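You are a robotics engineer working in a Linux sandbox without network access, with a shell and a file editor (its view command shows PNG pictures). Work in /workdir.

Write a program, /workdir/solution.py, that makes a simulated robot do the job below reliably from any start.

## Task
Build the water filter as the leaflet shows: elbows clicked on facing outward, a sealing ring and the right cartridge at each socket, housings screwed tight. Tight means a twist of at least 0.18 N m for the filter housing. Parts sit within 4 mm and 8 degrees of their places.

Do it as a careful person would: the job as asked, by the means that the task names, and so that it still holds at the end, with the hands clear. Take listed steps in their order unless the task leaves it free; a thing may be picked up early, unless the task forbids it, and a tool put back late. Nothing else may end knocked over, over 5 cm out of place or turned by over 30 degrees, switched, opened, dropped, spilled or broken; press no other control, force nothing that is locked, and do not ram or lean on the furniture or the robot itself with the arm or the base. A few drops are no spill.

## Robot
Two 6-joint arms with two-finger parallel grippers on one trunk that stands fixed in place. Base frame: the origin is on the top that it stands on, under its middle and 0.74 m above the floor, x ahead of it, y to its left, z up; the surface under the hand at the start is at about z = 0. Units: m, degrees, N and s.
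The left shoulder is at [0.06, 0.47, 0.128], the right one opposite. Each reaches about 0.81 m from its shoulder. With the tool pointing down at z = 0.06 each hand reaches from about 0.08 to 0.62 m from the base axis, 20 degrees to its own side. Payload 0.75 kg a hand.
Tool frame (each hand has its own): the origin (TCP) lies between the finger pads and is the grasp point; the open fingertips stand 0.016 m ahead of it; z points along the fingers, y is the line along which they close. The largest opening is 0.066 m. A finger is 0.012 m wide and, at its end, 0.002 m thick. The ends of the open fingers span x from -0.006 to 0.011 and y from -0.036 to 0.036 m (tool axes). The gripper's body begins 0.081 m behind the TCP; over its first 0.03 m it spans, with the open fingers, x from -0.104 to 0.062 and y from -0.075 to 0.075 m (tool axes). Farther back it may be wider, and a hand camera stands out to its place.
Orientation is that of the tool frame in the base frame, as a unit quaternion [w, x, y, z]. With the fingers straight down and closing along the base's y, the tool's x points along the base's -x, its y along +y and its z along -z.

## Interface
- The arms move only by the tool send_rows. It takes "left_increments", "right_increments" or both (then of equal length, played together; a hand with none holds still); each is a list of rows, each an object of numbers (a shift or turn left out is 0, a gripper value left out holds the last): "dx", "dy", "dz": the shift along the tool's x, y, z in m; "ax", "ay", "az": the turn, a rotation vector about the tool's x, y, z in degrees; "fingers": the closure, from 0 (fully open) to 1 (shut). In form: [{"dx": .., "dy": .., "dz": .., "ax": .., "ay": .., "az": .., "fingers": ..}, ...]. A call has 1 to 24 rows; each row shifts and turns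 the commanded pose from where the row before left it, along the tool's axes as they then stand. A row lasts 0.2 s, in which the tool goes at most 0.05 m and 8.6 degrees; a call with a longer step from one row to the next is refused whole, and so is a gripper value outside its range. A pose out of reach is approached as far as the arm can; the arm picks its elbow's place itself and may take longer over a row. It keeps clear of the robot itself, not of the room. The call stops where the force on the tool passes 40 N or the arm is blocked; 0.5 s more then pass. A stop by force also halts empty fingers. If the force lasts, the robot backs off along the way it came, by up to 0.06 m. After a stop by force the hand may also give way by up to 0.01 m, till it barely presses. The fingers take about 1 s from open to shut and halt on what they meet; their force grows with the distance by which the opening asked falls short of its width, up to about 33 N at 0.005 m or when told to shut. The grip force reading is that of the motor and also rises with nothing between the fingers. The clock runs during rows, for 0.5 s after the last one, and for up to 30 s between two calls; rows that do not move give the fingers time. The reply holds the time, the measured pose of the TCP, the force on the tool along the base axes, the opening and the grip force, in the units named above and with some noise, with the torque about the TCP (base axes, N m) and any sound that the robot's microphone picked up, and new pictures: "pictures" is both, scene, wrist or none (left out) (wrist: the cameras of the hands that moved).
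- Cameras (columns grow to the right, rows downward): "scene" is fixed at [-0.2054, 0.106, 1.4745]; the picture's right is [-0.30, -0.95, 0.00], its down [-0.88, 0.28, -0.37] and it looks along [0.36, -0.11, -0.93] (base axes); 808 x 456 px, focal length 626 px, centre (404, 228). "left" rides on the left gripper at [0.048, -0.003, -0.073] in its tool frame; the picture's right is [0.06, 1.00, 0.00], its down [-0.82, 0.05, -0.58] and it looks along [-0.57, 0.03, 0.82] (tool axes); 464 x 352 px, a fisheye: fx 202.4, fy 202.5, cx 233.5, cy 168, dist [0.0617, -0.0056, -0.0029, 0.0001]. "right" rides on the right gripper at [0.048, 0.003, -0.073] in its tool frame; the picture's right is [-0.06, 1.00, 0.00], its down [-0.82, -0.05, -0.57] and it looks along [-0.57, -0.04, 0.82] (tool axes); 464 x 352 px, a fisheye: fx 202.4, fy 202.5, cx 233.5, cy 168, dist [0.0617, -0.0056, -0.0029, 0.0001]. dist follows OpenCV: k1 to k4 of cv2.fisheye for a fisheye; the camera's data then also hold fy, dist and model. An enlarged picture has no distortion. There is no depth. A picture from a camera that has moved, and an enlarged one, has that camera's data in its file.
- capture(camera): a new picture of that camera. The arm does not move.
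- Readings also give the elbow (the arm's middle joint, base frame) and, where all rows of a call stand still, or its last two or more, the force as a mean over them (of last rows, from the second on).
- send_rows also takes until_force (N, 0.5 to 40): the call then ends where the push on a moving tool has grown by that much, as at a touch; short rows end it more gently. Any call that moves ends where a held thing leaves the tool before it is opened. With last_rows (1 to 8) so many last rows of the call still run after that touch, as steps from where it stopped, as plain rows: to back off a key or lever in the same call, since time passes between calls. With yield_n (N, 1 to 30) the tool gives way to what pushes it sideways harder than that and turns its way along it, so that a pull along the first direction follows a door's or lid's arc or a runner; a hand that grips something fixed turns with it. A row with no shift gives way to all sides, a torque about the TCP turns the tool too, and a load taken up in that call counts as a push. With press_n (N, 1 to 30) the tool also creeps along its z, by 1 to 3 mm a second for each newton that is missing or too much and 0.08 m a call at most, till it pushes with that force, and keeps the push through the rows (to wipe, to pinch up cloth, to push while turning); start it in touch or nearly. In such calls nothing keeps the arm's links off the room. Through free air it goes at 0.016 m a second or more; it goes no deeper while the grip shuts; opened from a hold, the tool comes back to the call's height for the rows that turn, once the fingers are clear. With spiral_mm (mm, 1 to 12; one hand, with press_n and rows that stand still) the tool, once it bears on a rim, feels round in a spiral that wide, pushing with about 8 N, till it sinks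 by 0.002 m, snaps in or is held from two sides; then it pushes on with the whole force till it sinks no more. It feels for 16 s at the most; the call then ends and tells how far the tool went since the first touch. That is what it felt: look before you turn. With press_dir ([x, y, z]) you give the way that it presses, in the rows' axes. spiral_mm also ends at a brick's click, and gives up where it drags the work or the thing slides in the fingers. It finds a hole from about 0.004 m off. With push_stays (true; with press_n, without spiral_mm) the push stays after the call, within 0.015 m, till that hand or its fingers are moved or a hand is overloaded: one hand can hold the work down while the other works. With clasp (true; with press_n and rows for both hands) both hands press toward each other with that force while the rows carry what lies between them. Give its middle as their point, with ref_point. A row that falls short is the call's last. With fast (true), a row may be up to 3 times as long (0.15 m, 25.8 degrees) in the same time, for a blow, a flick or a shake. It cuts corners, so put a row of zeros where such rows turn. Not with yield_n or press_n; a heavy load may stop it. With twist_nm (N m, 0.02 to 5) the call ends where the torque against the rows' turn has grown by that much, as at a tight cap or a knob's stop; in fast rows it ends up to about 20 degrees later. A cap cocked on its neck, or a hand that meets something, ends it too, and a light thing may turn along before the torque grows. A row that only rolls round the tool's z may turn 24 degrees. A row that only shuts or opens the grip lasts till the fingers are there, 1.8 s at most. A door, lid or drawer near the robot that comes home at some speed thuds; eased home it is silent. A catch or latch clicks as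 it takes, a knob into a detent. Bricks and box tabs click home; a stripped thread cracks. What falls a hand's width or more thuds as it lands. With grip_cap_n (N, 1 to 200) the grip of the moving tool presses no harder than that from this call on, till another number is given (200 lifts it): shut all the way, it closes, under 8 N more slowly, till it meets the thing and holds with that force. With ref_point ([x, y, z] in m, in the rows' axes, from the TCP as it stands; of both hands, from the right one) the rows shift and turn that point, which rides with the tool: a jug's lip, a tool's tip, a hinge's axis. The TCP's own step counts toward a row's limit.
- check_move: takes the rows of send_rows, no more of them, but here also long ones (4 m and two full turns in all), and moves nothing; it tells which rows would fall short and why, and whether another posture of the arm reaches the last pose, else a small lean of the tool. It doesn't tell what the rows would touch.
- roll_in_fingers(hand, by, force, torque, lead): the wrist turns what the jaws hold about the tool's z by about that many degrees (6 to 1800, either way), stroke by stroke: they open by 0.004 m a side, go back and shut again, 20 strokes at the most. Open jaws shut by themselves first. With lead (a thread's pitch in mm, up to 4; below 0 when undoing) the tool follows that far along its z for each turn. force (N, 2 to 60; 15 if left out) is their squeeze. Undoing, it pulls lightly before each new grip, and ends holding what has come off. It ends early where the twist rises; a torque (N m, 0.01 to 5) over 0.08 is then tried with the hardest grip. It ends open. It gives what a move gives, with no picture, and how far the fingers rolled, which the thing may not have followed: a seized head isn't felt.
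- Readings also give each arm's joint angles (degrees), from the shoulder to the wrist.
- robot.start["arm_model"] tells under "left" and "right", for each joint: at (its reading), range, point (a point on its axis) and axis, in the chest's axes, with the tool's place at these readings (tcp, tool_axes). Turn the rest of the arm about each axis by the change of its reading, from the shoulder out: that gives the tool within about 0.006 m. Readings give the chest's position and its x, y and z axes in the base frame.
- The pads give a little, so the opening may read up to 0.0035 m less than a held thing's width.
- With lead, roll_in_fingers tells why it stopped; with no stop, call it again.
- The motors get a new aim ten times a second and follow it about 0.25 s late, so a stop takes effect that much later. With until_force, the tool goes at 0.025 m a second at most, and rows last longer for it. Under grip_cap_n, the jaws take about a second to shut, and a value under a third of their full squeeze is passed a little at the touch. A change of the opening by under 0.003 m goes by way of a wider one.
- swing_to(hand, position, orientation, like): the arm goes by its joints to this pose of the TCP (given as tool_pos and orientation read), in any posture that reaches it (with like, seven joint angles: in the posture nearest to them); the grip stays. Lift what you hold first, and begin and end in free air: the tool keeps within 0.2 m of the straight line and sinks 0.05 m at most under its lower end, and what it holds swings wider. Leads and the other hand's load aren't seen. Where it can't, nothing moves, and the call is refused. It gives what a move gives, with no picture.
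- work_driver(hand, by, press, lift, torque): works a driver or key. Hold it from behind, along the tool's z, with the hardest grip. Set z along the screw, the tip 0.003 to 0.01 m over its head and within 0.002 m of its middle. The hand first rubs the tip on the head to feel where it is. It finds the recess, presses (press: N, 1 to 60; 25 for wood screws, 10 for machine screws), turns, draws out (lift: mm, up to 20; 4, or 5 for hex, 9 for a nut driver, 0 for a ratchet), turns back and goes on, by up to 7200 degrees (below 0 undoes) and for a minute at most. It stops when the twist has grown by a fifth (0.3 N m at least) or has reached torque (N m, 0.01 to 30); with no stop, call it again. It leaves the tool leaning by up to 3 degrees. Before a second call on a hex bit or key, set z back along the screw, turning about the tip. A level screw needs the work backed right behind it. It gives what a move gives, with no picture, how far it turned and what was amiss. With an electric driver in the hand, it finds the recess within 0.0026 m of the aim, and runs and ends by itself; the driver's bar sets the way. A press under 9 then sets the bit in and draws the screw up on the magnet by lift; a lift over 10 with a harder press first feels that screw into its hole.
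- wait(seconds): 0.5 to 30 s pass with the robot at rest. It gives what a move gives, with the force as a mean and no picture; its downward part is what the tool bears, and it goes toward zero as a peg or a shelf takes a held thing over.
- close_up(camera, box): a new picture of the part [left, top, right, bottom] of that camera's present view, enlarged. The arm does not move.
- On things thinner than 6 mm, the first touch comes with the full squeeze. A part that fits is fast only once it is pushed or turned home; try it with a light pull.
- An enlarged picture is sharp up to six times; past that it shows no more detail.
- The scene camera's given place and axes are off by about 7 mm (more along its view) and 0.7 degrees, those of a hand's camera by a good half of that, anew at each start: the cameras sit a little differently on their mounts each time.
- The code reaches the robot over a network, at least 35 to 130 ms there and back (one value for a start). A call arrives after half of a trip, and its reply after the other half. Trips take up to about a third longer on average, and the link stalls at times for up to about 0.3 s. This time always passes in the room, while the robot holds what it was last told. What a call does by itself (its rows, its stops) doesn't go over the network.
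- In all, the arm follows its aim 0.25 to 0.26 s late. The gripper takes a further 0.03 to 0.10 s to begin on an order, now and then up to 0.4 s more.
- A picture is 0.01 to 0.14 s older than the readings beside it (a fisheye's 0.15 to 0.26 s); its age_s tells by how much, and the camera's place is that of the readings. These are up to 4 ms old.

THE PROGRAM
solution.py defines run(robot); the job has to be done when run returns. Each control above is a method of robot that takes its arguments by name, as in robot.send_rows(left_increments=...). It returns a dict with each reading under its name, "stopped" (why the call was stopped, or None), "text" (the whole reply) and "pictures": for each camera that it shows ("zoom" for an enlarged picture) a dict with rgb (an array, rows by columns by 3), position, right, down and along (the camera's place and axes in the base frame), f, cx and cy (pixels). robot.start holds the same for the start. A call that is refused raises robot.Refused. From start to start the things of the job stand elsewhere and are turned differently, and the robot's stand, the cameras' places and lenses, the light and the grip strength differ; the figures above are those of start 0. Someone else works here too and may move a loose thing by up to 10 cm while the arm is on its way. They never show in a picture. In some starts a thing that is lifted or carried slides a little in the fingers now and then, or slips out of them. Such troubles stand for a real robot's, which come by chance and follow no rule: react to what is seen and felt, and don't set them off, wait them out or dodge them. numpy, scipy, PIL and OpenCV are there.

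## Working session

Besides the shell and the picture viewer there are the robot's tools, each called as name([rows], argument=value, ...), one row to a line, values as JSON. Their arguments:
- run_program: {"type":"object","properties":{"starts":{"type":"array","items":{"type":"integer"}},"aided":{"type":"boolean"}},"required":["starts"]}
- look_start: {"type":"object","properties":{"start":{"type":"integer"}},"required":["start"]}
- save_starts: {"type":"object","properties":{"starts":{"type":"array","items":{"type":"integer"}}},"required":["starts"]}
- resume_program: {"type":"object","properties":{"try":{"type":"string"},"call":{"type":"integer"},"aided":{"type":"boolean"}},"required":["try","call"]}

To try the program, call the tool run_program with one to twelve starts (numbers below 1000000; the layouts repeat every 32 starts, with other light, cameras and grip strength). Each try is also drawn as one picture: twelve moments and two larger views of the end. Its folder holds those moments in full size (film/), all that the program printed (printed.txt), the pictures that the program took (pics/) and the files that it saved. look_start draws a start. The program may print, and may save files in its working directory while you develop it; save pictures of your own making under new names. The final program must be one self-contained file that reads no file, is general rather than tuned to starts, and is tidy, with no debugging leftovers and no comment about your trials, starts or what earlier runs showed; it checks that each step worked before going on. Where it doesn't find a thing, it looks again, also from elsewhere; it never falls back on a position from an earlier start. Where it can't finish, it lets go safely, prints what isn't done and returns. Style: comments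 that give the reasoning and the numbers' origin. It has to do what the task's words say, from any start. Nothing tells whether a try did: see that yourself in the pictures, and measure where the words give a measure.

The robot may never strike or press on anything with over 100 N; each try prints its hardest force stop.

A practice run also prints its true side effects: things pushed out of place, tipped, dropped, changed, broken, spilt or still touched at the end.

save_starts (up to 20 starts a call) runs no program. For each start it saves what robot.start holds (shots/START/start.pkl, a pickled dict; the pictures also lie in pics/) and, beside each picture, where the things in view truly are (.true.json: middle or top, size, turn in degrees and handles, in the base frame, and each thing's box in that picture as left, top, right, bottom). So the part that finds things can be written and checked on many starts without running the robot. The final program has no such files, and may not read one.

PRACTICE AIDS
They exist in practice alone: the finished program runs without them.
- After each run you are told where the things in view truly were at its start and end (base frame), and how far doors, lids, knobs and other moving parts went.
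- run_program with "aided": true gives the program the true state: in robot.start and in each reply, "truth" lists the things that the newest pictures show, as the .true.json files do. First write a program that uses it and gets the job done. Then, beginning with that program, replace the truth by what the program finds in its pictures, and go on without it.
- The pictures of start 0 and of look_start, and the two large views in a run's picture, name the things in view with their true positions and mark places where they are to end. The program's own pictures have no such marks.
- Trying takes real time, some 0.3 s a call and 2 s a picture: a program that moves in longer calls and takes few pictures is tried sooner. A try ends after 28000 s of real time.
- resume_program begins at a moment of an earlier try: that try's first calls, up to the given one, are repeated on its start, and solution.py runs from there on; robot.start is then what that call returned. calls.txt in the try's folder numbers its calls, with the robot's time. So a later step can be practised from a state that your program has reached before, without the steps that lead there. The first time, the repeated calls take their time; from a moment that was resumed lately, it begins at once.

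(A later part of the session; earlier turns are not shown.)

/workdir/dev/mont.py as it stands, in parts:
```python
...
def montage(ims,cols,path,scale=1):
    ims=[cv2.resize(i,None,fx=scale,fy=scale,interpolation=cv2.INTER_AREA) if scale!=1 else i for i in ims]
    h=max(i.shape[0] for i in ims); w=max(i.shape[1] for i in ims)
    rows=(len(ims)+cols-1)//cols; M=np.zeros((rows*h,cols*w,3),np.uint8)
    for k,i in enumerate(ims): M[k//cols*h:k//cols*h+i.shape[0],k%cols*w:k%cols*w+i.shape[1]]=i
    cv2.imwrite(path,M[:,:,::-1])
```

```bash
cd /workdir && cat src/30_shapes.py src/40_arm.py
```

```text
# ---------------------------------------------------------------------------
# Shapes. Sizes were measured in enlarged pictures of the parts and the hand.
# A part's own frame has its origin in the middle of its foot, and z up.
# ---------------------------------------------------------------------------

# The base: x runs from IN to OUT, and the labels lie on the -y side.
SLAB = np.array([0.27, 0.13, 0.028])
SOCKETS = [np.array([x, 0.0204]) for x in (-0.087, 0.0, 0.087)]
SOCKET_TOP, SOCKET_RADIUS, SOCKET_BORE = 0.047, 0.023, 0.018
STEMS = [np.array([x, -0.045]) for x in (-0.109, 0.109)]
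STEM_TOP, STEM_RADIUS = 0.043, 0.0047
LABEL_Y, LABEL_HALF = -0.0203, (0.0283, 0.0061)

BOARD = np.array([0.25, 0.25, 0.012])
# The ribbed board carries the rings this high, and a board's pegs stand about as tall.
RIB_TOP, PEG_TOP = 0.020, 0.028

# The leaflet leans back from its lower edge, which is its frame's x axis.
LEAFLET_HALF_WIDTH, LEAFLET_TOP = 0.21, np.array([0.0, 0.146, 0.265])

OPEN = 0.066
# The middle of the fingers' gripping faces lies this far along the tool's x.
PAD_X = 0.003


def rounded_slab(size, r=0.002):
    x, y, z = size / [2, 2, 1]
    cuts = ((0, r, r), (r, 0, r), (r, r, 0), (0.3 * r, r, 0.3 * r), (r, 0.3 * r, 0.3 * r))
    return np.vstack([box((a - x, x - a), (b - y, y - b), (c, z - c)) for a, b, c in cuts])


SOCKET_SOLIDS = [lathe((SOCKET_RADIUS, SLAB[2]), (SOCKET_RADIUS, SOCKET_TOP), centre=c, n=16) for c in SOCKETS]


def base_outline(eye):
    edges = Edges(eye)
    for centre in SOCKETS:
        edges.silhouette(circle(SOCKET_BORE, SOCKET_TOP, centre), DARK_INSIDE, 0.003)
        x, (half_x, half_y) = centre[0], LABEL_HALF
        label = box((x - half_x, x + half_x), (LABEL_Y - half_y, LABEL_Y + half_y), (SLAB[2],))
        edges.silhouette(label, DARK_INSIDE, 0.003 if x >= 0 else 0.005, SOCKET_SOLIDS)
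    edges.silhouette(rounded_slab(SLAB), PALE_ON_WOOD, 0.006, SOCKET_SOLIDS)
    return edges


def board_outline(eye):
    edges = Edges(eye)
    edges.silhouette(rounded_slab(BOARD), PALE_ON_WOOD, 0.008)
    return edges


LEAFLET_SHEET = np.array([[x, 0, 0] + k * LEAFLET_TOP for x in (-LEAFLET_HALF_WIDTH, LEAFLET_HALF_WIDTH)
                          for k in (0, 1)])


def leaflet_outline(eye):
    edges = Edges(eye)
    edges.silhouette(LEAFLET_SHEET, PALE_ON_WOOD, 0.008)
    return edges


def finger(width, side):
    """The tapering front part of a finger, in the tool frame."""
    y = side * (width / 2 + np.array([0.0, 0.0013, 0.0032, 0.0227]))
    return np.vstack([box((-0.0009, 0.0084), y[:2], (0.0165,)), box((-0.0162, 0.0194), y[2:], (-0.035,))])


def finger_root(width, side):
    y = side * (width / 2 + np.array([0.002, 0.029]))
    return box((-0.026, 0.028), y, (-0.033, -0.07))


def fingers_outline(width):
    def outline(eye):
        edges = Edges(eye)
        for side in (1, -1):
            edges.silhouette(finger(width, side), DARK_INSIDE, 0.001, where=lambda p: p[:, 2] > -0.018)
        return edges
    return outline


def gripper_solids(width):
    """What a hand's camera sees of that hand."""
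    rail = box((-0.04, 0.02), (-0.076, 0.076), (-0.07, -0.1))
    return [part(width, side) for part in (finger, finger_root) for side in (1, -1)] + [rail]


class Part:
    """A thing to be fitted. pose is None until it has been found."""

    kind = ""
    radius = height = 0.0
    is_round = True

    def __init__(self, name, colour):
        self.name, self.colour = name, colour
        self.pose = None
        self.fitted = False

    @property
    def middle(self):
        return apply(self.pose, [0, 0, self.height / 2])

    @property
    def tilt(self):
        return angle(self.pose[:3, 2], Z)

    def solids(self):
        """Convex pieces that hide what is behind them."""
        return [lathe((self.radius, 0), (self.radius, self.height))]

    def cylinders(self):
        """(pose of the middle, radius, half length) of the pieces to keep clear of."""
        return [(pose((0, 0, self.height / 2)), self.radius, self.height / 2)]

    def skin(self):
        """Points on the surface, to test it against other things."""
        return np.vstack([apply(T, circle(r, z, n=10)) for T, r, half in self.cylinders()
                          for z in np.linspace(-half, half, 2 + int(half / 0.012))])


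class Elbow(Part):
    """Its spout points along x."""

    kind = "elbow"
    radius, height = 0.0095, 0.031
    is_round = False
    SPOUT = pose((0, 0, 0.022), ry(90))
    SPOUT_RADIUS, SPOUT_END, COLLET_RADIUS, COLLET_END = 0.0075, 0.0215, 0.0065, 0.0245
    BODY = lathe((0.0088, 0), (0.0095, 0.001), (0.0095, 0.027), (0.0088, 0.0293), (0.0075, 0.0305), (0.0055, 0.031))
    ARM = apply(SPOUT, lathe((SPOUT_RADIUS, 0), (SPOUT_RADIUS, SPOUT_END - 0.001), (0.0068, SPOUT_END)))
    COLLET = apply(SPOUT, lathe((COLLET_RADIUS, SPOUT_END), (COLLET_RADIUS, COLLET_END)))

    def solids(self):
        return [self.BODY, self.ARM, self.COLLET]

    def cylinders(self):
        half = self.COLLET_END / 2
        return super().cylinders() + [(self.SPOUT @ pose((0, 0, half)), self.SPOUT_RADIUS, half)]

    def outline(self, eye):
        edges = Edges(eye)
        kind = BLUE_INSIDE if self.colour == "blue" else GREEN_INSIDE
        collet_in_front = [self.COLLET] if eye[0] > self.SPOUT_END else []
        edges.silhouette(self.BODY, kind, 0.001, [self.ARM] + collet_in_front)
        edges.silhouette(self.ARM, kind, 0.001, [self.BODY] + collet_in_front)
        edges.silhouette(self.COLLET, ANY, 0.001, [self.BODY, self.ARM])
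        return edges


class Ring(Part):
    kind = "ring"
    radius, height = 0.0285, 0.005
    BORE = 0.0245

    def solids(self):
        outer, inner = circle(self.radius, n=12), circle(self.BORE - 0.001, n=12)
        pieces = [np.vstack([outer[[k - 1, k]] * 1.035, inner[[k - 1, k]]]) for k in range(12)]
        return [np.vstack([piece, piece + self.height * Z]) for piece in pieces]

    def outline(self, eye):
        edges = Edges(eye)
        edges.silhouette(lathe((self.radius, 0), (self.radius, self.height)), RED_INSIDE, 0.002)
        # The hole is what shows through both the upper and the lower inner edge.
        for near, far in itertools.permutations([circle(self.BORE, z) for z in (0, self.height)]):
            edges.silhouette(near, -RED_INSIDE, 0.002, where=lambda p: covered(p, far, eye))
        return edges


class Cartridge(Part):
    """Both ends are alike."""

    kind = "cartridge"
    radius, height = 0.015, 0.105
    BORE = 0.0055

    def outline(self, eye):
        edges = Edges(eye)
        kind = {"blue": BLUE_INSIDE, "black": DARK_INSIDE, "white": ANY}[self.colour]
        edges.silhouette(self.solids()[0], kind, 0.002)
        for z, outward in ((0, -1), (self.height, 1)):
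            if outward * (eye[2] - z) > 0.02:
                edges.silhouette(circle(self.BORE, z, n=24), DARK_INSIDE, 0.0015)
        return edges


class Housing(Part):
    """A clear tube between an open collar at the foot and a closed cap on top."""

    kind = "housing"
    radius, height = 0.028, 0.125
    BORE, COLLAR_TOP, CAP_FOOT = 0.0243, 0.016, 0.105
    COLLAR = lathe((radius, 0), (radius, COLLAR_TOP))
    CAP = lathe((radius - 0.0003, CAP_FOOT), (radius - 0.0003, height))

    def solids(self):
        return [self.COLLAR, self.CAP]

    def outline(self, eye):
        edges = Edges(eye)
        cap_is_nearer = eye[2] > self.height / 2
        edges.silhouette(self.CAP, ANY, 0.003, [] if cap_is_nearer else [self.COLLAR])
        edges.silhouette(self.COLLAR, ANY, 0.003, [self.CAP] if cap_is_nearer else [])
        if eye[2] > self.COLLAR_TOP + 0.01:
            edges.silhouette(circle(self.BORE, self.COLLAR_TOP), ANY, 0.003, [self.CAP])
        elif eye[2] < -0.01:
            edges.silhouette(circle(self.BORE, 0), ANY, 0.003)
        return edges
# ---------------------------------------------------------------------------
# The arms: kinematics, the error of their readings, and moving them.
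# ---------------------------------------------------------------------------

SIDES = ("left", "right")
# Link sizes and joint ranges are those of robot.start["arm_model"]. The six moving
# joints are counted the same way in both arms: the left arm reads three of them negated.
UPPER_ARM, FOREARM, HAND = np.array([0.06, 0.0, 0.3]), 0.3, 0.2
JOINT_SIGNS = {"left": np.array([-1, 1, 1, -1, 1, -1]), "right": np.ones(6)}
JOINT_AXES = (2, 1, 1, 2, 1, 2)
# Kept inside the ranges by what the readings may be off, and clear of the two
# singular postures: the straight elbow (11 degrees) and the straight wrist (0).
LOWEST = np.array([-120.0, -80, 23, -140, 14, -168])
HIGHEST = np.array([120.0, 66, 165, 140, 121, 168])
# A joint sticks until its aim is this far ahead of it.
STICTION = np.zeros(6)
# The tool pointing down, with its camera on the side of the robot.
DOWN = np.diag([-1.0, 1, -1])


class Trouble(Exception):
    """A step did not work out."""


def spins(axis, degrees):
    c, s = np.cos(np.radians(degrees)), np.sin(np.radians(degrees))
    R = np.zeros(np.shape(degrees) + (3, 3))
    i, j = (axis + 1) % 3, (axis + 2) % 3
    R[..., axis, axis], R[..., i, i], R[..., j, j], R[..., j, i], R[..., i, j] = 1, c, c, s, -s
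    return R


def links(q, shoulder):
    """Elbow, wrist, tool pose and joint axes for joint angles (..., 6)."""
    R, frames = np.eye(3), []
    for k, axis in enumerate(JOINT_AXES):
        R = R @ spins(axis, q[..., k])
        frames.append(R)
    elbow = shoulder + frames[1] @ UPPER_ARM
    wrist = elbow + FOREARM * frames[2][..., 2]
    tool = np.zeros(q.shape[:-1] + (4, 4))
    tool[..., :3, :3], tool[..., :3, 3], tool[..., 3, 3] = R, wrist + HAND * R[..., 2], 1
    return elbow, wrist, tool, np.stack([F[..., axis] for F, axis in zip(frames, JOINT_AXES)], -2)


def joints_for(tool, shoulder):
    """Joint angles, elbow up and wrist bent down, for tool poses (..., 4, 4)."""
    R = tool[..., :3, :3]
    wrist = tool[..., :3, 3] - HAND * R[..., 2] - shoulder
    out = np.hypot(wrist[..., 0], wrist[..., 1])
    upper, crank = np.linalg.norm(UPPER_ARM), math.atan2(UPPER_ARM[0], UPPER_ARM[2])
    bend = np.arccos(np.clip((out ** 2 + wrist[..., 2] ** 2 - upper ** 2 - FOREARM ** 2) / (2 * upper * FOREARM), -1, 1))
    lean = np.arctan2(out, wrist[..., 2]) - np.arctan2(FOREARM * np.sin(bend), upper + FOREARM * np.cos(bend))
    first = np.degrees([np.arctan2(wrist[..., 1], wrist[..., 0]), lean - crank, bend + crank])
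    M = np.swapaxes(spins(2, first[0]) @ spins(1, first[1] + first[2]), -1, -2) @ R
    last = np.degrees([np.arctan2(M[..., 1, 2], M[..., 0, 2]), np.arccos(np.clip(M[..., 2, 2], -1, 1)),
                       np.arctan2(M[..., 2, 1], -M[..., 2, 0])])
    return np.moveaxis(np.concatenate([first, last]), 0, -1)


def in_range(q):
    return np.all((q >= LOWEST) & (q <= HIGHEST), -1)


def leaning(azimuth, lean, roll=0.0):
    """Tool axes that lean from straight down toward the azimuth, and are then rolled."""
    return rz(azimuth) @ ry(-lean) @ DOWN @ rz(roll)


def quaternion_pose(position, wxyz):
    return pose(position, Rotation.from_quat(np.roll(wxyz, -1)).as_matrix())


class Arm:
    """One arm. Its poses are the true ones, as far as the calibration knows them."""

    # The readings' error: each joint's offset (degrees), each joint's sag (degrees for
    # each N m of weight it bears), the camera's place on its mount (m, rad) and a shift
    # of the whole arm (m). These are their standard deviations before any picture.
    OFFSET, SAG, MOUNT, SHIFT = slice(0, 6), slice(6, 12), slice(12, 18), slice(18, 21)
    ERROR_SPREAD = np.r_[1, 1, 1.5, 2.5, 2.5, 4, 0.01, 0.15, 0.4, 1, 1, 1, [0.004] * 3, [0.006] * 3, [0.0015] * 3]

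    def __init__(self, link, side):
        self.link, self.side = link, side
        start = link.reply
        self.shoulder = np.add(start["chest position"], start["arm_model"][side]["point"][1])
        self.nominal_mount = inv(self.read_pose) @ View(start["pictures"][side]).read_pose
        self.error = np.zeros(len(self.ERROR_SPREAD))
        self.heading = np.zeros(6)
        self.holding = None
        self.in_hand = None

    def reading(self, name):
        return np.array(self.link.reply[f"{self.side}_{name}"])

    @property
    def read_pose(self):
        return quaternion_pose(self.reading("tool_pos"), self.reading("orientation"))

    @property
    def read_joints(self):
        return np.delete(self.reading("joint angles"), 2) * JOINT_SIGNS[self.side]

    @property
    def width(self):
        return float(self.reading("grip_width"))

    def joint_error(self, q, error):
        # Rough masses of upper arm, forearm and hand do: the sag's size is fitted.
        elbow, wrist, tool, axes = links(q, self.shoulder)
        masses = ((0.8, 1, (self.shoulder + elbow) / 2), (0.7, 2, (elbow + wrist) / 2),
                  (0.8, 5, apply(tool, [-0.01, 0, -0.11])))
        pivots = np.array([self.shoulder, self.shoulder, elbow, wrist, wrist, wrist])
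        torque = sum((np.arange(6) <= last) * (np.cross(at - pivots, -9.81 * mass * Z) * axes).sum(1)
                     for mass, last, at in masses)
        return error[self.OFFSET] + error[self.SAG] * torque

    def tool_under(self, error):
        q = self.read_joints
        read, true = links(np.array([q, q + self.joint_error(q, error)]), self.shoulder)[2]
        return shifted(true @ inv(read) @ self.read_pose, error[self.SHIFT])

    def mount_under(self, error):
        return nudge(self.nominal_mount, error[self.MOUNT])

    @property
    def tool(self):
        return self.tool_under(self.error)

    @property
    def camera(self):
        return self.tool @ self.mount_under(self.error)

    @property
    def origin(self):
        return self.shoulder + self.error[self.SHIFT]

    def joints_for(self, tool):
        return joints_for(np.asarray(tool), self.origin)

    @property
    def joints(self):
        """The true joint angles now."""
        q = self.read_joints
        q = q + self.joint_error(q, self.error)
        finer = self.joints_for(self.tool)
        return finer if np.abs(finer - q).max() < 3 else q

    def send(self, rows, **options):
        return self.link.call("send_rows", **{f"{self.side}_increments": rows}, **options)

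    def rows_along(self, path):
        """Rows that take the tool through these joint angles, leading each joint by its stiction."""
        q = self.joints
        aims, turned_at = [q + STICTION * self.heading], q.copy()
        for q in path:
            moves = np.abs(q - turned_at) > 0.06
            self.heading = np.where(moves, np.sign(q - turned_at), self.heading)
            turned_at = np.where(moves, q, turned_at)
            aims.append(q + STICTION * self.heading)
        aims = np.array([q - self.joint_error(q, self.error) for q in aims])
        tools, rows = links(aims, self.shoulder)[2], []
        for a, b in zip(tools, tools[1:]):
            step = difference(a, b)
            parts = int(max(np.linalg.norm(step[:3]) / 0.049, np.linalg.norm(step[3:]) / 0.148)) + 1
            for k in range(parts):
                shift = Rotation.from_rotvec(-step[3:] * k / parts).apply(step[:3]) / parts
                values = np.r_[shift, np.degrees(step[3:]) / parts]
                rows.append(dict(zip(("dx", "dy", "dz", "ax", "ay", "az"), values.tolist())))
        return rows

    def paced(self, corners, speed):
        """Joint angles, one set for each row, along straight joint paths with a gentle start and end."""
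        corners = np.vstack([self.joints, corners])
        fine = np.vstack([corners[:1]] + [np.linspace(a, b, 2 + int(np.abs(b - a).max()))[1:]
                                          for a, b in zip(corners, corners[1:])])
        tools = links(fine, self.origin)[2]
        way = np.linalg.norm(np.diff(tools[:, :3, 3], axis=0), axis=1)
        swing = np.linalg.norm(np.diff(tools[:, :3, :3], axis=0), axis=(1, 2)) / math.sqrt(2)
        # A row lasts 0.2 s and may turn the tool 8.6 degrees (0.15 rad).
        cost = np.r_[0, np.cumsum(np.maximum(way / (0.2 * speed), swing / 0.13) + 1e-9)]
        n = int(cost[-1] + min(2, 3 * cost[-1])) + 1
        pace = np.minimum(1, np.minimum(np.arange(1, n + 1), np.arange(n, 0, -1)) / 3)
        at = np.cumsum(pace) / pace.sum() * cost[-1]
        return np.array([np.interp(at, cost, column) for column in fine.T]).T

    def follow(self, corners, speed=0.2, **options):
        """Moves through the joint angles; tells why the robot stopped short, if it did."""
        rows = self.rows_along(self.paced(corners, speed)) + [{}]
        for first in range(0, len(rows), 24):
            stopped = self.send(rows[first:first + 24], **options)["stopped"]
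            if stopped:
                return stopped
        return None

    def line_to(self, tool):
        """Joint angles along the straight line to a tool pose."""
        start = self.tool
        step = difference(start, tool)
        n = 1 + int(max(np.linalg.norm(step[:3]) / 0.005, np.linalg.norm(step[3:]) / 0.05))
        path = np.vstack([self.joints, self.joints_for([nudge(start, step * k / n) for k in range(1, n + 1)])])
        path = np.unwrap(path, period=360, axis=0)
        if np.abs(np.diff(path, axis=0)).max() > 25:
            raise Trouble("the arm cannot go straight there")
        return path[1:]

    def glide(self, tool, speed=0.1, **options):
        return self.follow(self.line_to(tool), speed, **options)

    def settle(self, tool, point=(0, 0, 0), across=0.001, height=0.002, degrees=1.0, tries=5):
        """Corrects until a point of the tool is where it would be in that pose."""
        for attempt in range(tries + 1):
            miss = apply(self.tool, point) - apply(tool, point)
            if np.hypot(*miss[:2]) < across and abs(miss[2]) < height and gap(self.tool, tool)[1] < degrees:
                return True
            if attempt < tries:
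                self.glide(tool)
        return False

    def set_opening(self, width, force=200):
        self.send([{"fingers": float(np.clip(1 - width / OPEN, 0, 1))}, {}], grip_cap_n=force)

    def view(self, picture):
        view = View(picture, self.camera)
        view.hide([apply(self.tool, solid) for solid in gripper_solids(self.width)], int(view.focal[0] / 80))
        return view

    def look(self):
        return self.view(self.link.robot.capture(camera=self.side)["pictures"][self.side])

    def look_closely(self, points, margin):
        """An enlarged picture that takes in the points and a margin (m) round them."""
        wide = self.link.lenses[self.side]
        wide.pose = self.camera
        points = np.atleast_2d(points)
        pixels = np.clip(wide.pixels(points), 0, wide.size)
        border = margin * wide.focal[0] / np.linalg.norm(points - wide.eye, axis=1).min()
        low = np.clip(pixels.min(0) - border, 0, wide.size - 24)
        high = np.clip(pixels.max(0) + border, low + 24, wide.size)
        reply = self.link.robot.close_up(camera=self.side, box=np.r_[low, high].astype(int).tolist())
        return self.view(reply["pictures"]["zoom"])


class Link:
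    """The robot and its newest readings."""

    def __init__(self, robot):
        self.robot, self.reply = robot, robot.start
        self.lenses = {side: View(robot.start["pictures"][side]) for side in SIDES}

    def call(self, name, **arguments):
        reply = getattr(self.robot, name)(**arguments)
        self.reply = {**self.reply, **reply}
        return reply


class Calibration:
    """A Kalman filter for the errors of both arms and the place of the base on the table."""

    # What the error model leaves over, at the tool.
    UNEXPLAINED = spread(0.0008, 0.25)

    def __init__(self, arms):
        self.arms, n = list(arms), len(Arm.ERROR_SPREAD)
        self.span = {arm: slice(3 + k * n, 3 + (k + 1) * n) for k, arm in enumerate(self.arms)}
        self.state = np.zeros(3 + 2 * n)
        self.covariance = np.diag(np.r_[1, 1, 1, Arm.ERROR_SPREAD, Arm.ERROR_SPREAD] ** 2)

    def base_under(self, state):
        return pose((state[0], state[1], 0), rz(state[2]))

    @property
    def base(self):
        return self.base_under(self.state)

    def loosen_base(self, shift, degrees):
        self.covariance[:3, :3] += np.diag([shift, shift, degrees]) ** 2

    def reset_base(self, T):
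        self.state[:3] = T[0, 3], T[1, 3], heading(T[:3, 0])
        self.covariance[:3], self.covariance[:, :3] = 0, 0
        self.loosen_base(0.03, 8)

    def camera_under(self, arm, state):
        error = state[self.span[arm]]
        return arm.tool_under(error) @ arm.mount_under(error)

    def slopes(self, arm, predict):
        here, slopes = predict(self.state), np.zeros((6, len(self.state)))
        for k in np.r_[0:3, self.span[arm]]:
            slopes[:, k] = difference(here, predict(self.state + 1e-4 * (np.arange(len(self.state)) == k))) / 1e-4
        return slopes

    def learn(self, arm, predict, seen, noise):
        """Takes in one pose that a camera saw; refuses it if it lies over five deviations off."""
        slopes, miss = self.slopes(arm, predict), difference(predict(self.state), seen)
        weight = np.linalg.inv(slopes @ self.covariance @ slopes.T + noise)
        if miss @ weight @ miss > 45:
            return False
        gain = self.covariance @ slopes.T @ weight
        self.state = self.state + gain @ miss
        self.covariance = self.covariance - gain @ slopes @ self.covariance
        self.covariance = (self.covariance + self.covariance.T) / 2
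        for each in self.arms:
            each.error = self.state[self.span[each]]
        return True

    def base_in_camera(self, arm):
        return lambda state: inv(self.camera_under(arm, state)) @ self.base_under(state)

    def base_spread(self, arm):
        """How far the base may appear from where it is expected, for the arm as it stands."""
        slopes = self.slopes(arm, self.base_in_camera(arm))
        return slopes @ self.covariance @ slopes.T + spread_about(self.base, self.UNEXPLAINED, arm.tool)

    def learn_base(self, arm, view, found):
        noise = np.linalg.inv(found.information + np.eye(6)) + spread_about(found.pose, self.UNEXPLAINED, arm.tool)
        return self.learn(arm, self.base_in_camera(arm), inv(view.pose) @ found.pose, noise)

    def learn_mount(self, arm, picture):
        """Finds the camera's place on the hand from the open, empty fingers in its picture."""
        def tool_in_camera(state):
            return inv(arm.mount_under(state[self.span[arm]]))

        view, outline = View(picture, arm.camera), fingers_outline(arm.width)
        # Only the step from the nearly black fingers counts, not steps among lighter things.
        view.log = np.minimum(view.log, np.float32(math.log(120)))
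        loose = spread_about(arm.tool, spread(0.004, 0.4), view.pose)
        found = fit([view], outline, search(view, outline, arm.tool, loose), 4 * loose, arm.tool)
        if found.support < 0.9:
            return False
        noise = np.linalg.inv(found.information + np.eye(6)) + spread(0.0002, 0.1)
        return self.learn(arm, tool_in_camera, inv(view.pose) @ found.pose, noise)
```

```bash
cd /workdir && cat src/50_room.py src/60_find.py src/70_bench.py dev/aid.py dev/load.py solution.py
```

```text
# ---------------------------------------------------------------------------
# What is in the way, and paths round it.
# ---------------------------------------------------------------------------

# The table top that the robot is bolted to; walls rise from its far and right edges.
TABLE_X, TABLE_Y = (-0.05, 0.74), (-0.645, 0.55)
# No part is taller than a housing on a board or on its socket.
TALLEST = 0.17


def grid(x, y, z):
    return box(*(np.linspace(*axis) for axis in (x, y, z)))


def balls(points, radius):
    return np.c_[points, np.broadcast_to(radius, len(points))]


# The hand behind its fingers as balls (x, y, z, radius) in the tool frame, each with some
# 6 mm to spare: the rail, the fisheye, the bracket opposite it, and the wrist.
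HAND_BALLS = np.vstack([
    balls(grid((-0.024, 0.012, 3), (-0.064, 0.064, 8), (-0.09, -0.09, 1)), 0.021),
    balls(grid((0.03, 0.051, 2), (0, 0, 1), (-0.079, -0.079, 1)), 0.02),
    balls(grid((-0.098, -0.098, 1), (-0.014, 0.014, 3), (-0.11, -0.098, 2)), 0.021),
    balls(grid((-0.075, -0.05, 2), (-0.012, 0.012, 2), (-0.118, -0.118, 1)), 0.025),
    balls(grid((-0.005, -0.005, 1), (0, 0, 1), (-0.2, -0.125, 4)), 0.046)])


def hand_balls(width):
    """The whole hand; the fingers have next to nothing to spare at their tips, more farther back."""
    rows = []
    for z, x_low, x_high, inner, outer, radius in (
            (0.0155, 0.0, 0.0075, 0.001, 0.001, 0.001), (0.008, -0.002, 0.009, 0.0015, 0.003, 0.0015),
            (0.0, -0.004, 0.01, 0.0025, 0.006, 0.0025), (-0.01, -0.006, 0.011, 0.004, 0.009, 0.004),
            (-0.022, -0.01, 0.014, 0.006, 0.014, 0.006), (-0.04, -0.02, 0.021, 0.009, 0.022, 0.009),
            (-0.06, -0.016, 0.018, 0.013, 0.02, 0.012)):
        y = width / 2 + np.array([inner, outer])
        rows.append(balls(box(np.linspace(x_low, x_high, 3), np.r_[y, -y], (z,)), radius))
    return np.vstack(rows + [HAND_BALLS])


class Block:
    """A box, or with one half size less a cylinder about z, centred on its pose."""

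    def __init__(self, T, *half):
        self.into, self.centre, self.half = inv(T), T[:3, 3], np.array(half)
        self.reach = np.linalg.norm(half)

    def distance(self, points):
        p = apply(self.into, points)
        if len(self.half) == 2:
            p = np.stack([np.hypot(p[..., 0], p[..., 1]), p[..., 2]], -1)
        beyond = np.abs(p) - self.half
        return np.linalg.norm(np.maximum(beyond, 0), axis=-1) + np.minimum(beyond.max(-1), 0)


def rod(a, b, radius):
    return Block(pose((a + b) / 2, frame(b - a)), radius, np.linalg.norm(b - a) / 2 + radius / 2)


def part_blocks(part, T):
    return [Block(T @ middle, radius, half) for middle, radius, half in part.cylinders()]


def base_blocks(T):
    blocks = [Block(T @ pose((0, 0, SLAB[2] / 2)), *SLAB / 2)]
    blocks += [Block(T @ pose((*c, SOCKET_TOP / 2)), SOCKET_RADIUS, SOCKET_TOP / 2) for c in SOCKETS]
    return blocks + [Block(T @ pose((*c, STEM_TOP / 2)), STEM_RADIUS, STEM_TOP / 2) for c in STEMS]


def leaflet_block(T):
    lean = frame(LEAFLET_TOP)
    middle = LEAFLET_TOP / 2 + 0.045 * lean[:, 1]
    return Block(T @ pose(middle, lean), LEAFLET_HALF_WIDTH + 0.005, 0.05, np.linalg.norm(LEAFLET_TOP) / 2 + 0.005)


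def segment_distance(points, a, b):
    along = b - a
    share = np.clip(((points - a) * along).sum(-1, keepdims=True) / (along * along).sum(-1, keepdims=True), 0, 1)
    return np.linalg.norm(points - a - share * along, axis=-1)


class Space:
    """The room as one arm meets it, with its fingers at a given opening and perhaps a load."""

    def __init__(self, arm, blocks, width, load=None):
        self.arm, self.blocks = arm, blocks
        self.balls = hand_balls(width)
        if load is not None:
            self.balls = np.vstack([self.balls, balls(load, 0.002)])

    def clearance(self, q):
        """Least gap to anything, for each set of joint angles (n, 6); -1 outside the joints' ranges."""
        q = np.atleast_2d(q)
        result, valid = np.full(len(q), -1.0), np.flatnonzero(in_range(q))
        for first in range(0, len(valid), 200):
            some = valid[first:first + 200]
            result[some] = self._clearance(q[some])
        return result

    def _clearance(self, q):
        shoulder = self.arm.origin
        elbow, wrist, tool, _ = links(q, shoulder)
        hand = np.einsum("nij,kj->nki", tool[:, :3, :3], self.balls[:, :3]) + tool[:, None, :3, 3]
        limb = elbow[:, None] + np.linspace(0, 1, 7)[:, None] * (wrist - elbow)[:, None]
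        points = np.concatenate([hand, limb], 1)
        radii = np.r_[self.balls[:, 3], 0.075, 0.07, 0.05, 0.05, 0.05, 0.05, 0.05]
        walls = np.minimum(TABLE_X[1] - points[..., 0], points[..., 1] - TABLE_Y[0])
        least = (np.minimum(points[..., 2], walls - 0.01) - radii).min(1)
        for block in self.blocks:
            near = np.linalg.norm(points - block.centre, axis=-1) - radii < block.reach + 0.04
            which, ball = np.nonzero(near)
            np.minimum.at(least, which, block.distance(points[near]) - radii[ball])
        # The hand against its own arm; the balls next to the wrist belong there.
        far = np.linalg.norm(self.balls[:, :3] + HAND * Z, axis=1) > 0.085
        for a, b, radius in ((shoulder, elbow[:, None], 0.05), (elbow[:, None], wrist[:, None], 0.026),
                             (shoulder * [1, 1, 0], shoulder * [1, 1, 0.3], 0.11)):
            own = segment_distance(hand[:, far], a, b) - radius - self.balls[far, 3]
            least = np.minimum(least, own.min(1) + 0.01)
        return np.minimum(least, 0.04)

    def clearance_at(self, tools):
        return self.clearance(self.arm.joints_for(tools))

    def passable(self, corners, margin=0.02):
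        """Whether a joint path keeps the margin, bar what its two ends themselves lack."""
        path = np.vstack([np.linspace(a, b, 2 + int(np.abs(b - a).max() / 1.5)) for a, b in zip(corners, corners[1:])])
        gaps = self._clearance(path)
        way = np.r_[0, np.cumsum(np.linalg.norm(np.diff(links(path, self.arm.origin)[2][:, :3, 3], axis=0), axis=1))]
        needed = np.minimum(margin, np.minimum(gaps[0] + 0.15 * way, gaps[-1] + 0.15 * (way[-1] - way)) - 0.002)
        return bool(np.all(gaps >= needed))

    def route(self, goal):
        """Corners of a free joint path to the goal: the shortest of those that rise and draw back at its ends."""
        start, ways_out = self.arm.joints, []
        for end in (start, goal):
            tool = links(end, self.arm.origin)[2]
            inward = unit((self.arm.origin - tool[:3, 3]) * [1, 1, 0])
            moves = [up * Z + back * inward for up in (0.03, 0.07, 0.12, 0.18, 0.25) for back in (0, 0.05, 0.12)]
            raised = self.arm.joints_for([shifted(tool, move) for move in moves])
            # Tipping the whole arm back at the shoulder raises the hand in any posture.
            tipped = [end - [0, a, b, 0, -c, 0] for a, b, c in ((12, 0, 6), (25, 0, 15), (35, -10, 20), (25, 20, 35))]
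            options = np.vstack([raised, np.clip(tipped, LOWEST, HIGHEST)])
            options = options[(self.clearance(options) > 0.02) & (np.abs(options - end).max(1) < 100)]
            ways_out.append([[]] + [[q] for q in options])
        paths = [np.array([start, *a, *b, goal]) for a in ways_out[0] for b in ways_out[1]]
        paths.sort(key=lambda path: np.linalg.norm(np.diff(path, axis=0) * [1, 1, 0.7, 0.3, 0.4, 0.2], axis=1).sum())
        for path in paths:
            if self.passable(path):
                return path[1:]
        raise Trouble("no free path")
# ---------------------------------------------------------------------------
# Finding things.
# ---------------------------------------------------------------------------

def plan_view(view, z, step):
    """The level z of the table as if seen from above: log colours, validity, and each cell's place."""
    xs, ys = np.arange(*TABLE_X, step), np.arange(*TABLE_Y, step)
    places = np.stack([*np.meshgrid(xs, ys, indexing="ij"), np.full((len(xs), len(ys)), z)], -1)
    pixels = view.pixels(places)
    steep = unit(places - view.eye)[..., 2] < -0.35
    return view.sample(view.log, pixels), view.shows(pixels) & steep, places


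def spot_base(view):
    """Likely poses of the base, best first: where its dark sockets and labels show on a light slab."""
    step = 0.003
    colours, valid, places = plan_view(view, 0.035, step)
    light = colours.mean(-1)
    # Dark spots smaller than 4.5 cm stand out from a closing of that size.
    dark = np.clip(cv2.morphologyEx(light, cv2.MORPH_CLOSE, np.ones((15, 15))) - light, 0, 0.4) * valid
    cells = (np.indices((101, 101)).transpose(1, 2, 0) - 50) * step
    best = []
    for yaw in range(0, 360, 5):
        p = cells @ rz(yaw)[:2, :2]
        spots = sum(np.linalg.norm(p - c, axis=-1) < SOCKET_BORE for c in SOCKETS)
        spots = spots + sum(np.all(np.abs(p - [c[0], LABEL_Y]) < LABEL_HALF, -1) for c in SOCKETS[1:])
        rest = np.all(np.abs(p) < SLAB[:2] / 2, -1) & (spots == 0)
        score = cv2.filter2D(dark.astype(np.float32), -1, (spots / spots.sum() - 1.5 * rest / rest.sum()).astype(np.float32))
        at = np.unravel_index(score.argmax(), score.shape)
        best.append((score[at], pose(places[at] * [1, 1, 0], rz(yaw))))
    poses = []
    for _, T in sorted(best, key=lambda entry: -entry[0]):
        if all(gap(T, other)[0] > 0.03 or gap(T, other)[1] > 20 for other in poses):
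            poses.append(T)
    return poses[:3]
# ---------------------------------------------------------------------------
# The workbench: what is known to stand on it, and looking it over.
# ---------------------------------------------------------------------------

class Bench:
    def __init__(self, robot):
        self.link = Link(robot)
        self.arms = [Arm(self.link, side) for side in SIDES]
        self.calibration = Calibration(self.arms)
        self.elbows = [Elbow("blue elbow", "blue"), Elbow("green elbow", "green")]
        self.rings = [Ring("sealing ring", "red") for _ in SOCKETS]
        self.cartridges = [Cartridge("sediment cartridge", "white"), Cartridge("carbon cartridge", "black"),
                           Cartridge("membrane cartridge", "blue")]
        self.housings = [Housing("filter housing", "white") for _ in SOCKETS]
        self.parts = self.elbows + self.rings + self.cartridges + self.housings
        self.boards, self.leaflet = [], None
        self.base_found = self.surveyed = False

    @property
    def base(self):
        return self.calibration.base

    def other(self, arm):
        return self.arms[1 - self.arms.index(arm)]

    def standing(self, but=()):
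        """The found parts that are in no hand."""
        held = [arm.holding for arm in self.arms]
        return [part for part in self.parts if part.pose is not None and part not in held and part not in but]

    def blocks(self, arm, but=(), other_arm=True):
        # The mast between the arms.
        blocks = [Block(pose((0, 0, 0.4)), 0.06, 0.4)]
        if other_arm:
            other = self.other(arm)
            elbow, wrist, tool, _ = links(other.joints, other.origin)
            blocks += [rod(other.origin, elbow, 0.07), rod(elbow, wrist, 0.06), rod(wrist, tool[:3, 3], 0.11)]
        if self.leaflet is not None:
            blocks.append(leaflet_block(self.leaflet))
        else:
            # Until it is found, the leaflet may be anywhere at the back of the table.
            blocks.append(Block(pose((0.65, 0, 0)), 0.17, 0.45, LEAFLET_TOP[2] + 0.01))
        if not self.surveyed:
            return blocks + [Block(pose((0.4, 0, 0)), 0.3, 0.7, TALLEST - 0.02)]
        blocks += base_blocks(self.base)
        blocks += [Block(T @ pose((0, 0, BOARD[2] / 2)), *BOARD / 2) for T in self.boards]
        for part in self.standing(but):
            blocks += part_blocks(part, part.pose)
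        return blocks

    def space(self, arm, but=()):
        load = None if arm.holding is None else apply(arm.in_hand, arm.holding.skin())
        return Space(arm, self.blocks(arm, but), arm.width, load)

    def travel(self, arm, tool):
        """Takes the arm to a tool pose through free air."""
        goal = arm.joints_for(tool)
        if not in_range(goal):
            raise Trouble("out of reach")
        stopped = arm.follow(self.space(arm).route(goal))
        distance, degrees = gap(arm.tool, tool)
        if distance > 0.03 or degrees > 8:
            raise Trouble(f"the {arm.side} arm fell short by {distance:.3f} m ({stopped})")

    def rest_pose(self, arm):
        """High up near the shoulder, clear of the other arm and of the parts."""
        side = np.sign(arm.shoulder[1])
        return pose(arm.shoulder * [1, 1, 0] + [0.2, -0.06 * side, 0.3], leaning(-17 * side, 15))

    def rest(self, arm):
        if gap(arm.tool, self.rest_pose(arm))[0] > 0.03:
            self.travel(arm, self.rest_pose(arm))

    def viewpoints(self, arm, target, distances, leans, swings, rolls):
        """Free tool poses that show the target in the upper part of the picture, above the fingers."""
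        azimuth, poses = heading(target - arm.origin), []
        sight = unit([-0.2, 0, 1])
        for distance, lean, swing, roll in itertools.product(distances, leans, swings, rolls):
            axes = leaning(azimuth + swing, lean, roll)
            poses.append(pose(target - axes @ (distance * sight + arm.nominal_mount[:3, 3]), axes))
        poses = np.array(poses)
        return poses[self.space(arm).clearance_at(poses) > 0.02]

    def occluders(self, but=()):
        solids = [apply(part.pose, solid) for part in self.standing(but) for solid in part.solids()]
        for arm in self.arms:
            if arm.holding is not None and arm.holding not in but:
                solids += [apply(arm.tool @ arm.in_hand, solid) for solid in arm.holding.solids()]
        return solids

    def sight_base(self, arm, view):
        """The base's pose as this view shows it, or None. The calibration learns from it."""
        view = copy.copy(view)
        view.hide(self.occluders())
        expected, covariance = self.base, self.calibration.base_spread(arm)
        loose = 4 * covariance + spread(0.002, 0.5)
        for start in (expected, None):
            start = search(view, base_outline, expected, loose) if start is None else start
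            found = fit([view], base_outline, start, 4 * loose, expected)
            if found.support > 0.8 and found.count > 50:
                local = fit([view], base_outline, found.pose, covariance, expected, reaches=(2, 2))
                if self.calibration.learn_base(arm, view, found):
                    # The same pose relative to the camera, whose own pose has just been corrected.
                    return arm.camera @ inv(view.pose) @ local.pose
        return None

    def find_base(self, arm):
        """Looks for the base afresh over the middle of the table."""
        for target in ((0.27, -0.03, 0), (0.25, 0.1, 0), (0.25, -0.16, 0), (0.4, -0.03, 0), (0.15, -0.03, 0)):
            poses = self.viewpoints(arm, np.array(target), (0.4, 0.35), (10, 20, 30), (0, 20, -20), (0, 30, -30))
            if not len(poses):
                continue
            self.travel(arm, poses[0])
            view = arm.look()
            for guess in spot_base(view):
                self.calibration.reset_base(guess)
                if self.sight_base(arm, view) is not None:
                    self.base_found = True
                    return
        raise Trouble("the filter base was not found")

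    def calibrate(self, arm, count=7):
        """Views the base from postures as unlike each other as may be."""
        for _ in range(3):
            self.calibration.learn_mount(arm, self.link.robot.capture(camera=arm.side)["pictures"][arm.side])
        if not self.base_found:
            self.find_base(arm)
        poses = self.viewpoints(arm, self.base[:3, 3], (0.27, 0.35), (-15, 0, 15, 30, 45), (-50, -25, 0, 25, 50),
                                (-90, -45, 0, 45, 90))
        postures, chosen = arm.joints_for(poses) * [1, 1, 1, 1.5, 1.5, 0.5], []
        for _ in range(count):
            apart = np.linalg.norm(postures[:, None] - postures[chosen or [0]], axis=-1).min(1)
            chosen.append(int(apart.argmax()))
        sightings = 0
        for k in sorted(chosen, key=lambda k: postures[k, 5]):
            self.travel(arm, poses[k])
            sightings += self.sight_base(arm, arm.look()) is not None
        return sightings
# development helpers: logging robot, truth seeding
from load import *
import time, traceback, load
class Spy:
    """logs every call; saves pictures with the believed state"""
    def __init__(s,robot): s.r=robot; s.start=robot.start; s.Refused=robot.Refused; s.n=0; s.truth={}; s.take(robot.start); s.f=open('spy.txt','w'); s.t=0
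    def take(s,r):
        if r.get('truth'): s.last=r['truth']
    def __getattr__(s,name):
        def f(**k):
            r=getattr(s.r,name)(**k); s.n+=1; s.take(r); s.t=r.get('t',s.t)
            d={a:(len(b) if 'increments' in a else b) for a,b in k.items()}
            extra=[l for l in r['text'].split('\n') if not l.startswith(('left_','right_','chest','t:','left joints','right joints','truth')) and 'times; it has' not in l]
            side='left' if 'left_increments' in k or k.get('hand')=='left' else 'right'
            s.f.write(f"#{s.n} t={s.t} {name} {d} {r.get(side+'_tool_pos','')} F{r.get(side+'_contact_force','')} M{r.get(side+'_moment','')} w={r.get(side+'_grip_width','')} {' | '.join(extra)[:400]}\n"); s.f.flush()
            return r
        return f
    def say(s,*a): s.f.write('>> '+' '.join(str(x) for x in a)+'\n'); s.f.flush()
    def true(s):
        s.capture(camera='scene'); return s.last
def true_pose(t,part):
    c=np.array(t['centre']); R=rz(t['yaw'])
    if t['tilt']==0: return pose(c-R@[.0075 if part.kind=='elbow' else 0,0,part.height/2],R)
    return None
def seed(bench,truth):
    used=set()
    for t in truth:
        if 'board' in t['name']: bench.boards.append(pose([*t['centre'][:2],0],rz(t['yaw'])))
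        if t['name']=='leaflet': bench.leaflet=pose([*t['centre'][:2],0],rz(t['yaw']))@pose((0,-.096,0))
        for p in bench.parts:
            if p.name==t['name'] and id(p) not in used: used.add(id(p)); p.pose=true_pose(t,p); p.truth=t; break
    bench.surveyed=True
def mm(v): return np.round(np.asarray(v)*1000,1)
def dd(A,B):
    d=difference(A,B); R=A[:3,:3]; return f"{mm(R@d[:3])}mm {np.round(np.degrees(R@d[3:]),1)}deg"
def save(name,im): cv2.imwrite(name,im[:,:,::-1])
def guard(fn):
    def run(robot):
        spy=Spy(robot)
        try: fn(spy)
        except Exception: spy.say(traceback.format_exc()); print(traceback.format_exc()[-600:])
    return run
import glob,sys,pickle,json,os
sys.path[:0]=['/workdir/tmp','/workdir/dev']
for f in sorted(glob.glob('/workdir/src/*.py')): exec(compile(open(f).read(),f,'exec'))
from mont import montage
def draw(view,shape,T,im=None,col=(255,0,255),S=2):
    if im is None:
        im=view.rgb.copy(); im[~view.free]=im[~view.free]//2+np.array([0,60,0],np.uint8); im=cv2.resize(im,None,fx=S,fy=S,interpolation=cv2.INTER_CUBIC)
    px,n,k,_=projected(view,shape,T)
    for u in px:
        if np.abs(u).max()<5000: cv2.circle(im,tuple(np.rint((u+.5)*S-.5).astype(int)),1 if S>1 else 0,col,-1)
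    return im
import sys; sys.path.insert(0,'/workdir/dev')
from aid import *
@guard
def run(R):
    b=Bench(R); J=[]
    old=Arm.follow
    def follow(self,corners,speed=.2,**k):
        h0=self.heading.copy(); q0=self.joints; r=old(self,corners,speed,**k); J.append((self.side,h0,self.heading.copy(),q0,np.array(corners)[-1],self.joints)); return r
    Arm.follow=follow
    for a in b.arms: b.rest(a)
    for a in b.arms:
        n=b.calibrate(a); b.rest(a); R.say(a.side,n,np.round(a.error[:12],2),mm(a.error[12:]),b.calibration.state[:3])
    truth=R.true(); seed(b,truth); R.say([t for t in truth if t['name']=='filter base'])
    out=[]
    for p in b.parts:
        if p.pose is None: continue
        a=b.arms[0] if p.pose[1,3]>0 else b.arms[1]; b.rest(b.other(a))
        P=b.viewpoints(a,p.middle,(.2,.25),(20,30,10,0,40),(0,30,-30,60,-60),(0,40,-40))
        if not len(P): R.say('no view',p.name); continue
        b.travel(a,P[0]); 
        for k in range(2): a.glide(P[0]); R.say('settle',dd(P[0],a.tool))
        v=a.look_closely(apply(p.pose,p.skin()),.015); v.hide(b.occluders([p]))
        C=spread(.004,(2,2,3)); f=fit([v],p.outline,search(v,p.outline,p.pose,C),C*4,p.pose)
        R.say(p.name,round(f.support,2),dd(p.pose,f.pose)); out.append((p.name,v.rgb,v.pose,v.focal,v.centre,v.free,p.pose,f.pose))
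    pickle.dump((J,out),open('log.pkl','wb'))
```

```bash
cd /workdir/dev && cat mont.py && cat > stic.py <<'E'
from load import *
np.set_printoptions(precision=2,suppress=True,linewidth=160)
for r in ('009_start21','009_start15'):
    J,out=pickle.load(open(f'../runs/{r}/log.pkl','rb'))
    for side in SIDES:
        S=[j for j in J if j[0]==side]
        # cumulative lag: command - actual. command moves by (target - q0)
        lag=np.zeros(6); L=[];H=[];big=[]
        for s,h0,h1,q0,qt,q1 in S:
            lag=lag+(qt-q1); L.append(lag.copy()); H.append(h1); big.append(np.abs(qt-q0))
        L=np.array(L);H=np.array(H);big=np.array(big)
        print(r,side,len(S))
        for k in range(6):
            m=big[:,k]>3
            A=np.c_[np.ones(m.sum()),H[m,k]]
            c,*_=np.linalg.lstsq(A,L[m,k],rcond=None)
            print('  joint',k,'n',m.sum(),'offset,stiction',c,'res',np.std(L[m,k]-A@c).round(2))
ims=[]
for r in ('009_start21','009_start15'):
    J,out=pickle.load(open(f'../runs/{r}/log.pkl','rb'))
    for o in out:
        if 'elbow' in o[0]:
            ims.append(o[1])
montage(ims,4,'../tmp/a.png',1)
E
python stic.py; cat ../runs/009_start21/spy.txt | grep '>>' | head -50
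```

```text
import cv2,numpy as np
def montage(ims,cols,path,scale=1):
    ims=[cv2.resize(i,None,fx=scale,fy=scale,interpolation=cv2.INTER_AREA) if scale!=1 else i for i in ims]
    h=max(i.shape[0] for i in ims); w=max(i.shape[1] for i in ims)
    rows=(len(ims)+cols-1)//cols; M=np.zeros((rows*h,cols*w,3),np.uint8)
    for k,i in enumerate(ims): M[k//cols*h:k//cols*h+i.shape[0],k%cols*w:k%cols*w+i.shape[1]]=i
    cv2.imwrite(path,M[:,:,::-1])
009_start21 left 29
  joint 0 n 16 offset,stiction [-0.18 -0.05] res 0.35
  joint 1 n 16 offset,stiction [-1.48  0.3 ] res 0.87
  joint 2 n 16 offset,stiction [ 1.86 -0.07] res 1.34
  joint 3 n 8 offset,stiction [-0.39  0.03] res 0.25
  joint 4 n 15 offset,stiction [-1.17 -0.  ] res 0.82
  joint 5 n 9 offset,stiction [-0.14  0.38] res 0.32
009_start21 right 25
  joint 0 n 14 offset,stiction [1.87 0.1 ] res 0.37
  joint 1 n 15 offset,stiction [-1.01  0.28] res 0.59
  joint 2 n 15 offset,stiction [1.93 0.02] res 0.99
  joint 3 n 7 offset,stiction [-0.3  -0.06] res 0.25
  joint 4 n 15 offset,stiction [-1.57  0.05] res 0.54
  joint 5 n 9 offset,stiction [1.04 0.04] res 0.23
009_start15 left 29
  joint 0 n 16 offset,stiction [-2.51  0.26] res 1.74
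  joint 1 n 17 offset,stiction [-1.11  0.26] res 0.78
  joint 2 n 17 offset,stiction [0.82 0.12] res 1.16
  joint 3 n 7 offset,stiction [1.   0.29] res 0.92
  joint 4 n 13 offset,stiction [-0.48  0.08] res 0.59
  joint 5 n 9 offset,stiction [-1.53  0.78] res 0.98
009_start15 right 25
  joint 0 n 13 offset,stiction [0.95 0.04] res 0.93
  joint 1 n 15 offset,stiction [1.22 0.65] res 0.36
  joint 2 n 15 offset,stiction [-4.27  0.61] res 1.35
  joint 3 n 9 offset,stiction [-0.06  0.15] res 0.86
  joint 4 n 13 offset,stiction [1.9  0.46] res 0.58
  joint 5 n 11 offset,stiction [ 0.49 -0.25] res 0.77
>> left 7 [ 0.16 -0.37 -0.17 -1.35 -1.73  0.34  0.    0.    0.1   0.42  0.81 -0.07] [-0.5  2.4  4.6  4.   2.2  6.3  0.   0.   1.1] [2.89930304e-01 2.61246095e-03 6.17221872e+00]
>> right 7 [-0.95 -0.54 -0.44  1.27 -0.33  3.99  0.    0.04  0.18  0.7   0.88  0.02] [-3.8  3.  -3.6  6.9 -0.3  1.5  0.1 -1.3  0.9] [0.29154936 0.00685275 6.16543441]
>> [{'name': 'filter base', 'centre': [0.286, 0.008, 0.027], 'size': [0.27, 0.13, 0.054], 'yaw': 6.0, 'tilt': 0, 'foot_top_z': [0.0, 0.054]}]
>> settle [ 0.6  0.2 -0.1]mm [ 0.  -0.2  0.1]deg
>> settle [ 0.1  0.7 -1.8]mm [-0.2 -0.   0.1]deg
>> blue elbow 0.25 [13.4 -1.2 -7.3]mm [-3.6 -3.3 -3.1]deg
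>> settle [-0.2  0.  -0.3]mm [-0.2 -0.1  0.3]deg
>> settle [-1.4 -1.5 -1.1]mm [ 0.   0.5 -0.1]deg
>> green elbow 0.82 [ 2.  -2.4 -4.2]mm [-0.7  1.9  0.5]deg
>> settle [-0.6  0.  -0.1]mm [ 0.  -0.  -0.2]deg
>> settle [-0.  -0.1  0.1]mm [ 0.  -0.  -0.2]deg
>> sealing ring 0.65 [ 4.6  0.3 -1.8]mm [0.4 1.  1.2]deg
>> settle [ 0.4 -1.6  0.2]mm [0.2 0.1 0.1]deg
>> settle [ 1.8 -1.5  0.8]mm [ 0.  -0.2 -0.4]deg
>> sealing ring 0.71 [ 5.2  0.8 -1.6]mm [ 0.7  0.8 -1.2]deg
>> settle [-0.1 -0.9 -0.6]mm [-0.  -0.1 -0.1]deg
>> settle [ 0.  -1.1 -0.5]mm [-0.  -0.1 -0.1]deg
>> sealing ring 0.72 [ 4.7  0.8 -0.8]mm [ 0.9  0.8 -0.9]deg
>> settle [0.5 0.5 0.9]mm [ 0.  -0.1  0.4]deg
>> settle [0.2 0.  0.2]mm [ 0.1 -0.1 -0.1]deg
>> sediment cartridge 0.93 [2.2 2.1 5.5]mm [-0.9 -1.3  0.8]deg
>> settle [-0.2  0.2 -2. ]mm [0.3 0.2 0.1]deg
>> settle [ 0.5 -1.2 -1.5]mm [ 0.1 -0.  -0.3]deg
>> carbon cartridge 0.89 [2.5 2.2 4.5]mm [-0.7 -0.8 -0.5]deg
>> settle [-0.8  1.3  0.4]mm [-0.1  0.   0.4]deg
>> settle [-1.3  0.1  0.4]mm [ 0.1 -0.  -0. ]deg
>> membrane cartridge 0.87 [2.6 0.6 2.9]mm [-0.5 -1.  -0. ]deg
>> settle [ 0.8 -0.6 -0.4]mm [-0.3  0.2 -0.1]deg
>> settle [ 0.5  0.4 -1.7]mm [ 0.1 -0.   0.2]deg
>> filter housing 0.78 [ 3.5 -3.7 -4.4]mm [-0.4  0.9 -0.3]deg
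>> settle [-2.  -1.4 -0.9]mm [-0.1  0.6 -0.1]deg
>> settle [-1.6 -1.3 -0.6]mm [0.  0.3 0.1]deg
>> filter housing 0.84 [ 3.8 -2.7 -5.1]mm [-0.3  0.1 -1.3]deg
>> settle [0.3 0.2 0.3]mm [ 0.2 -0.2  0. ]deg
>> settle [ 0.3 -1.1  0.5]mm [-0.  -0.2 -0. ]deg
>> filter housing 0.83 [ 1.3 -4.1 -3.5]mm [-0.1 -0.6  1.4]deg
```

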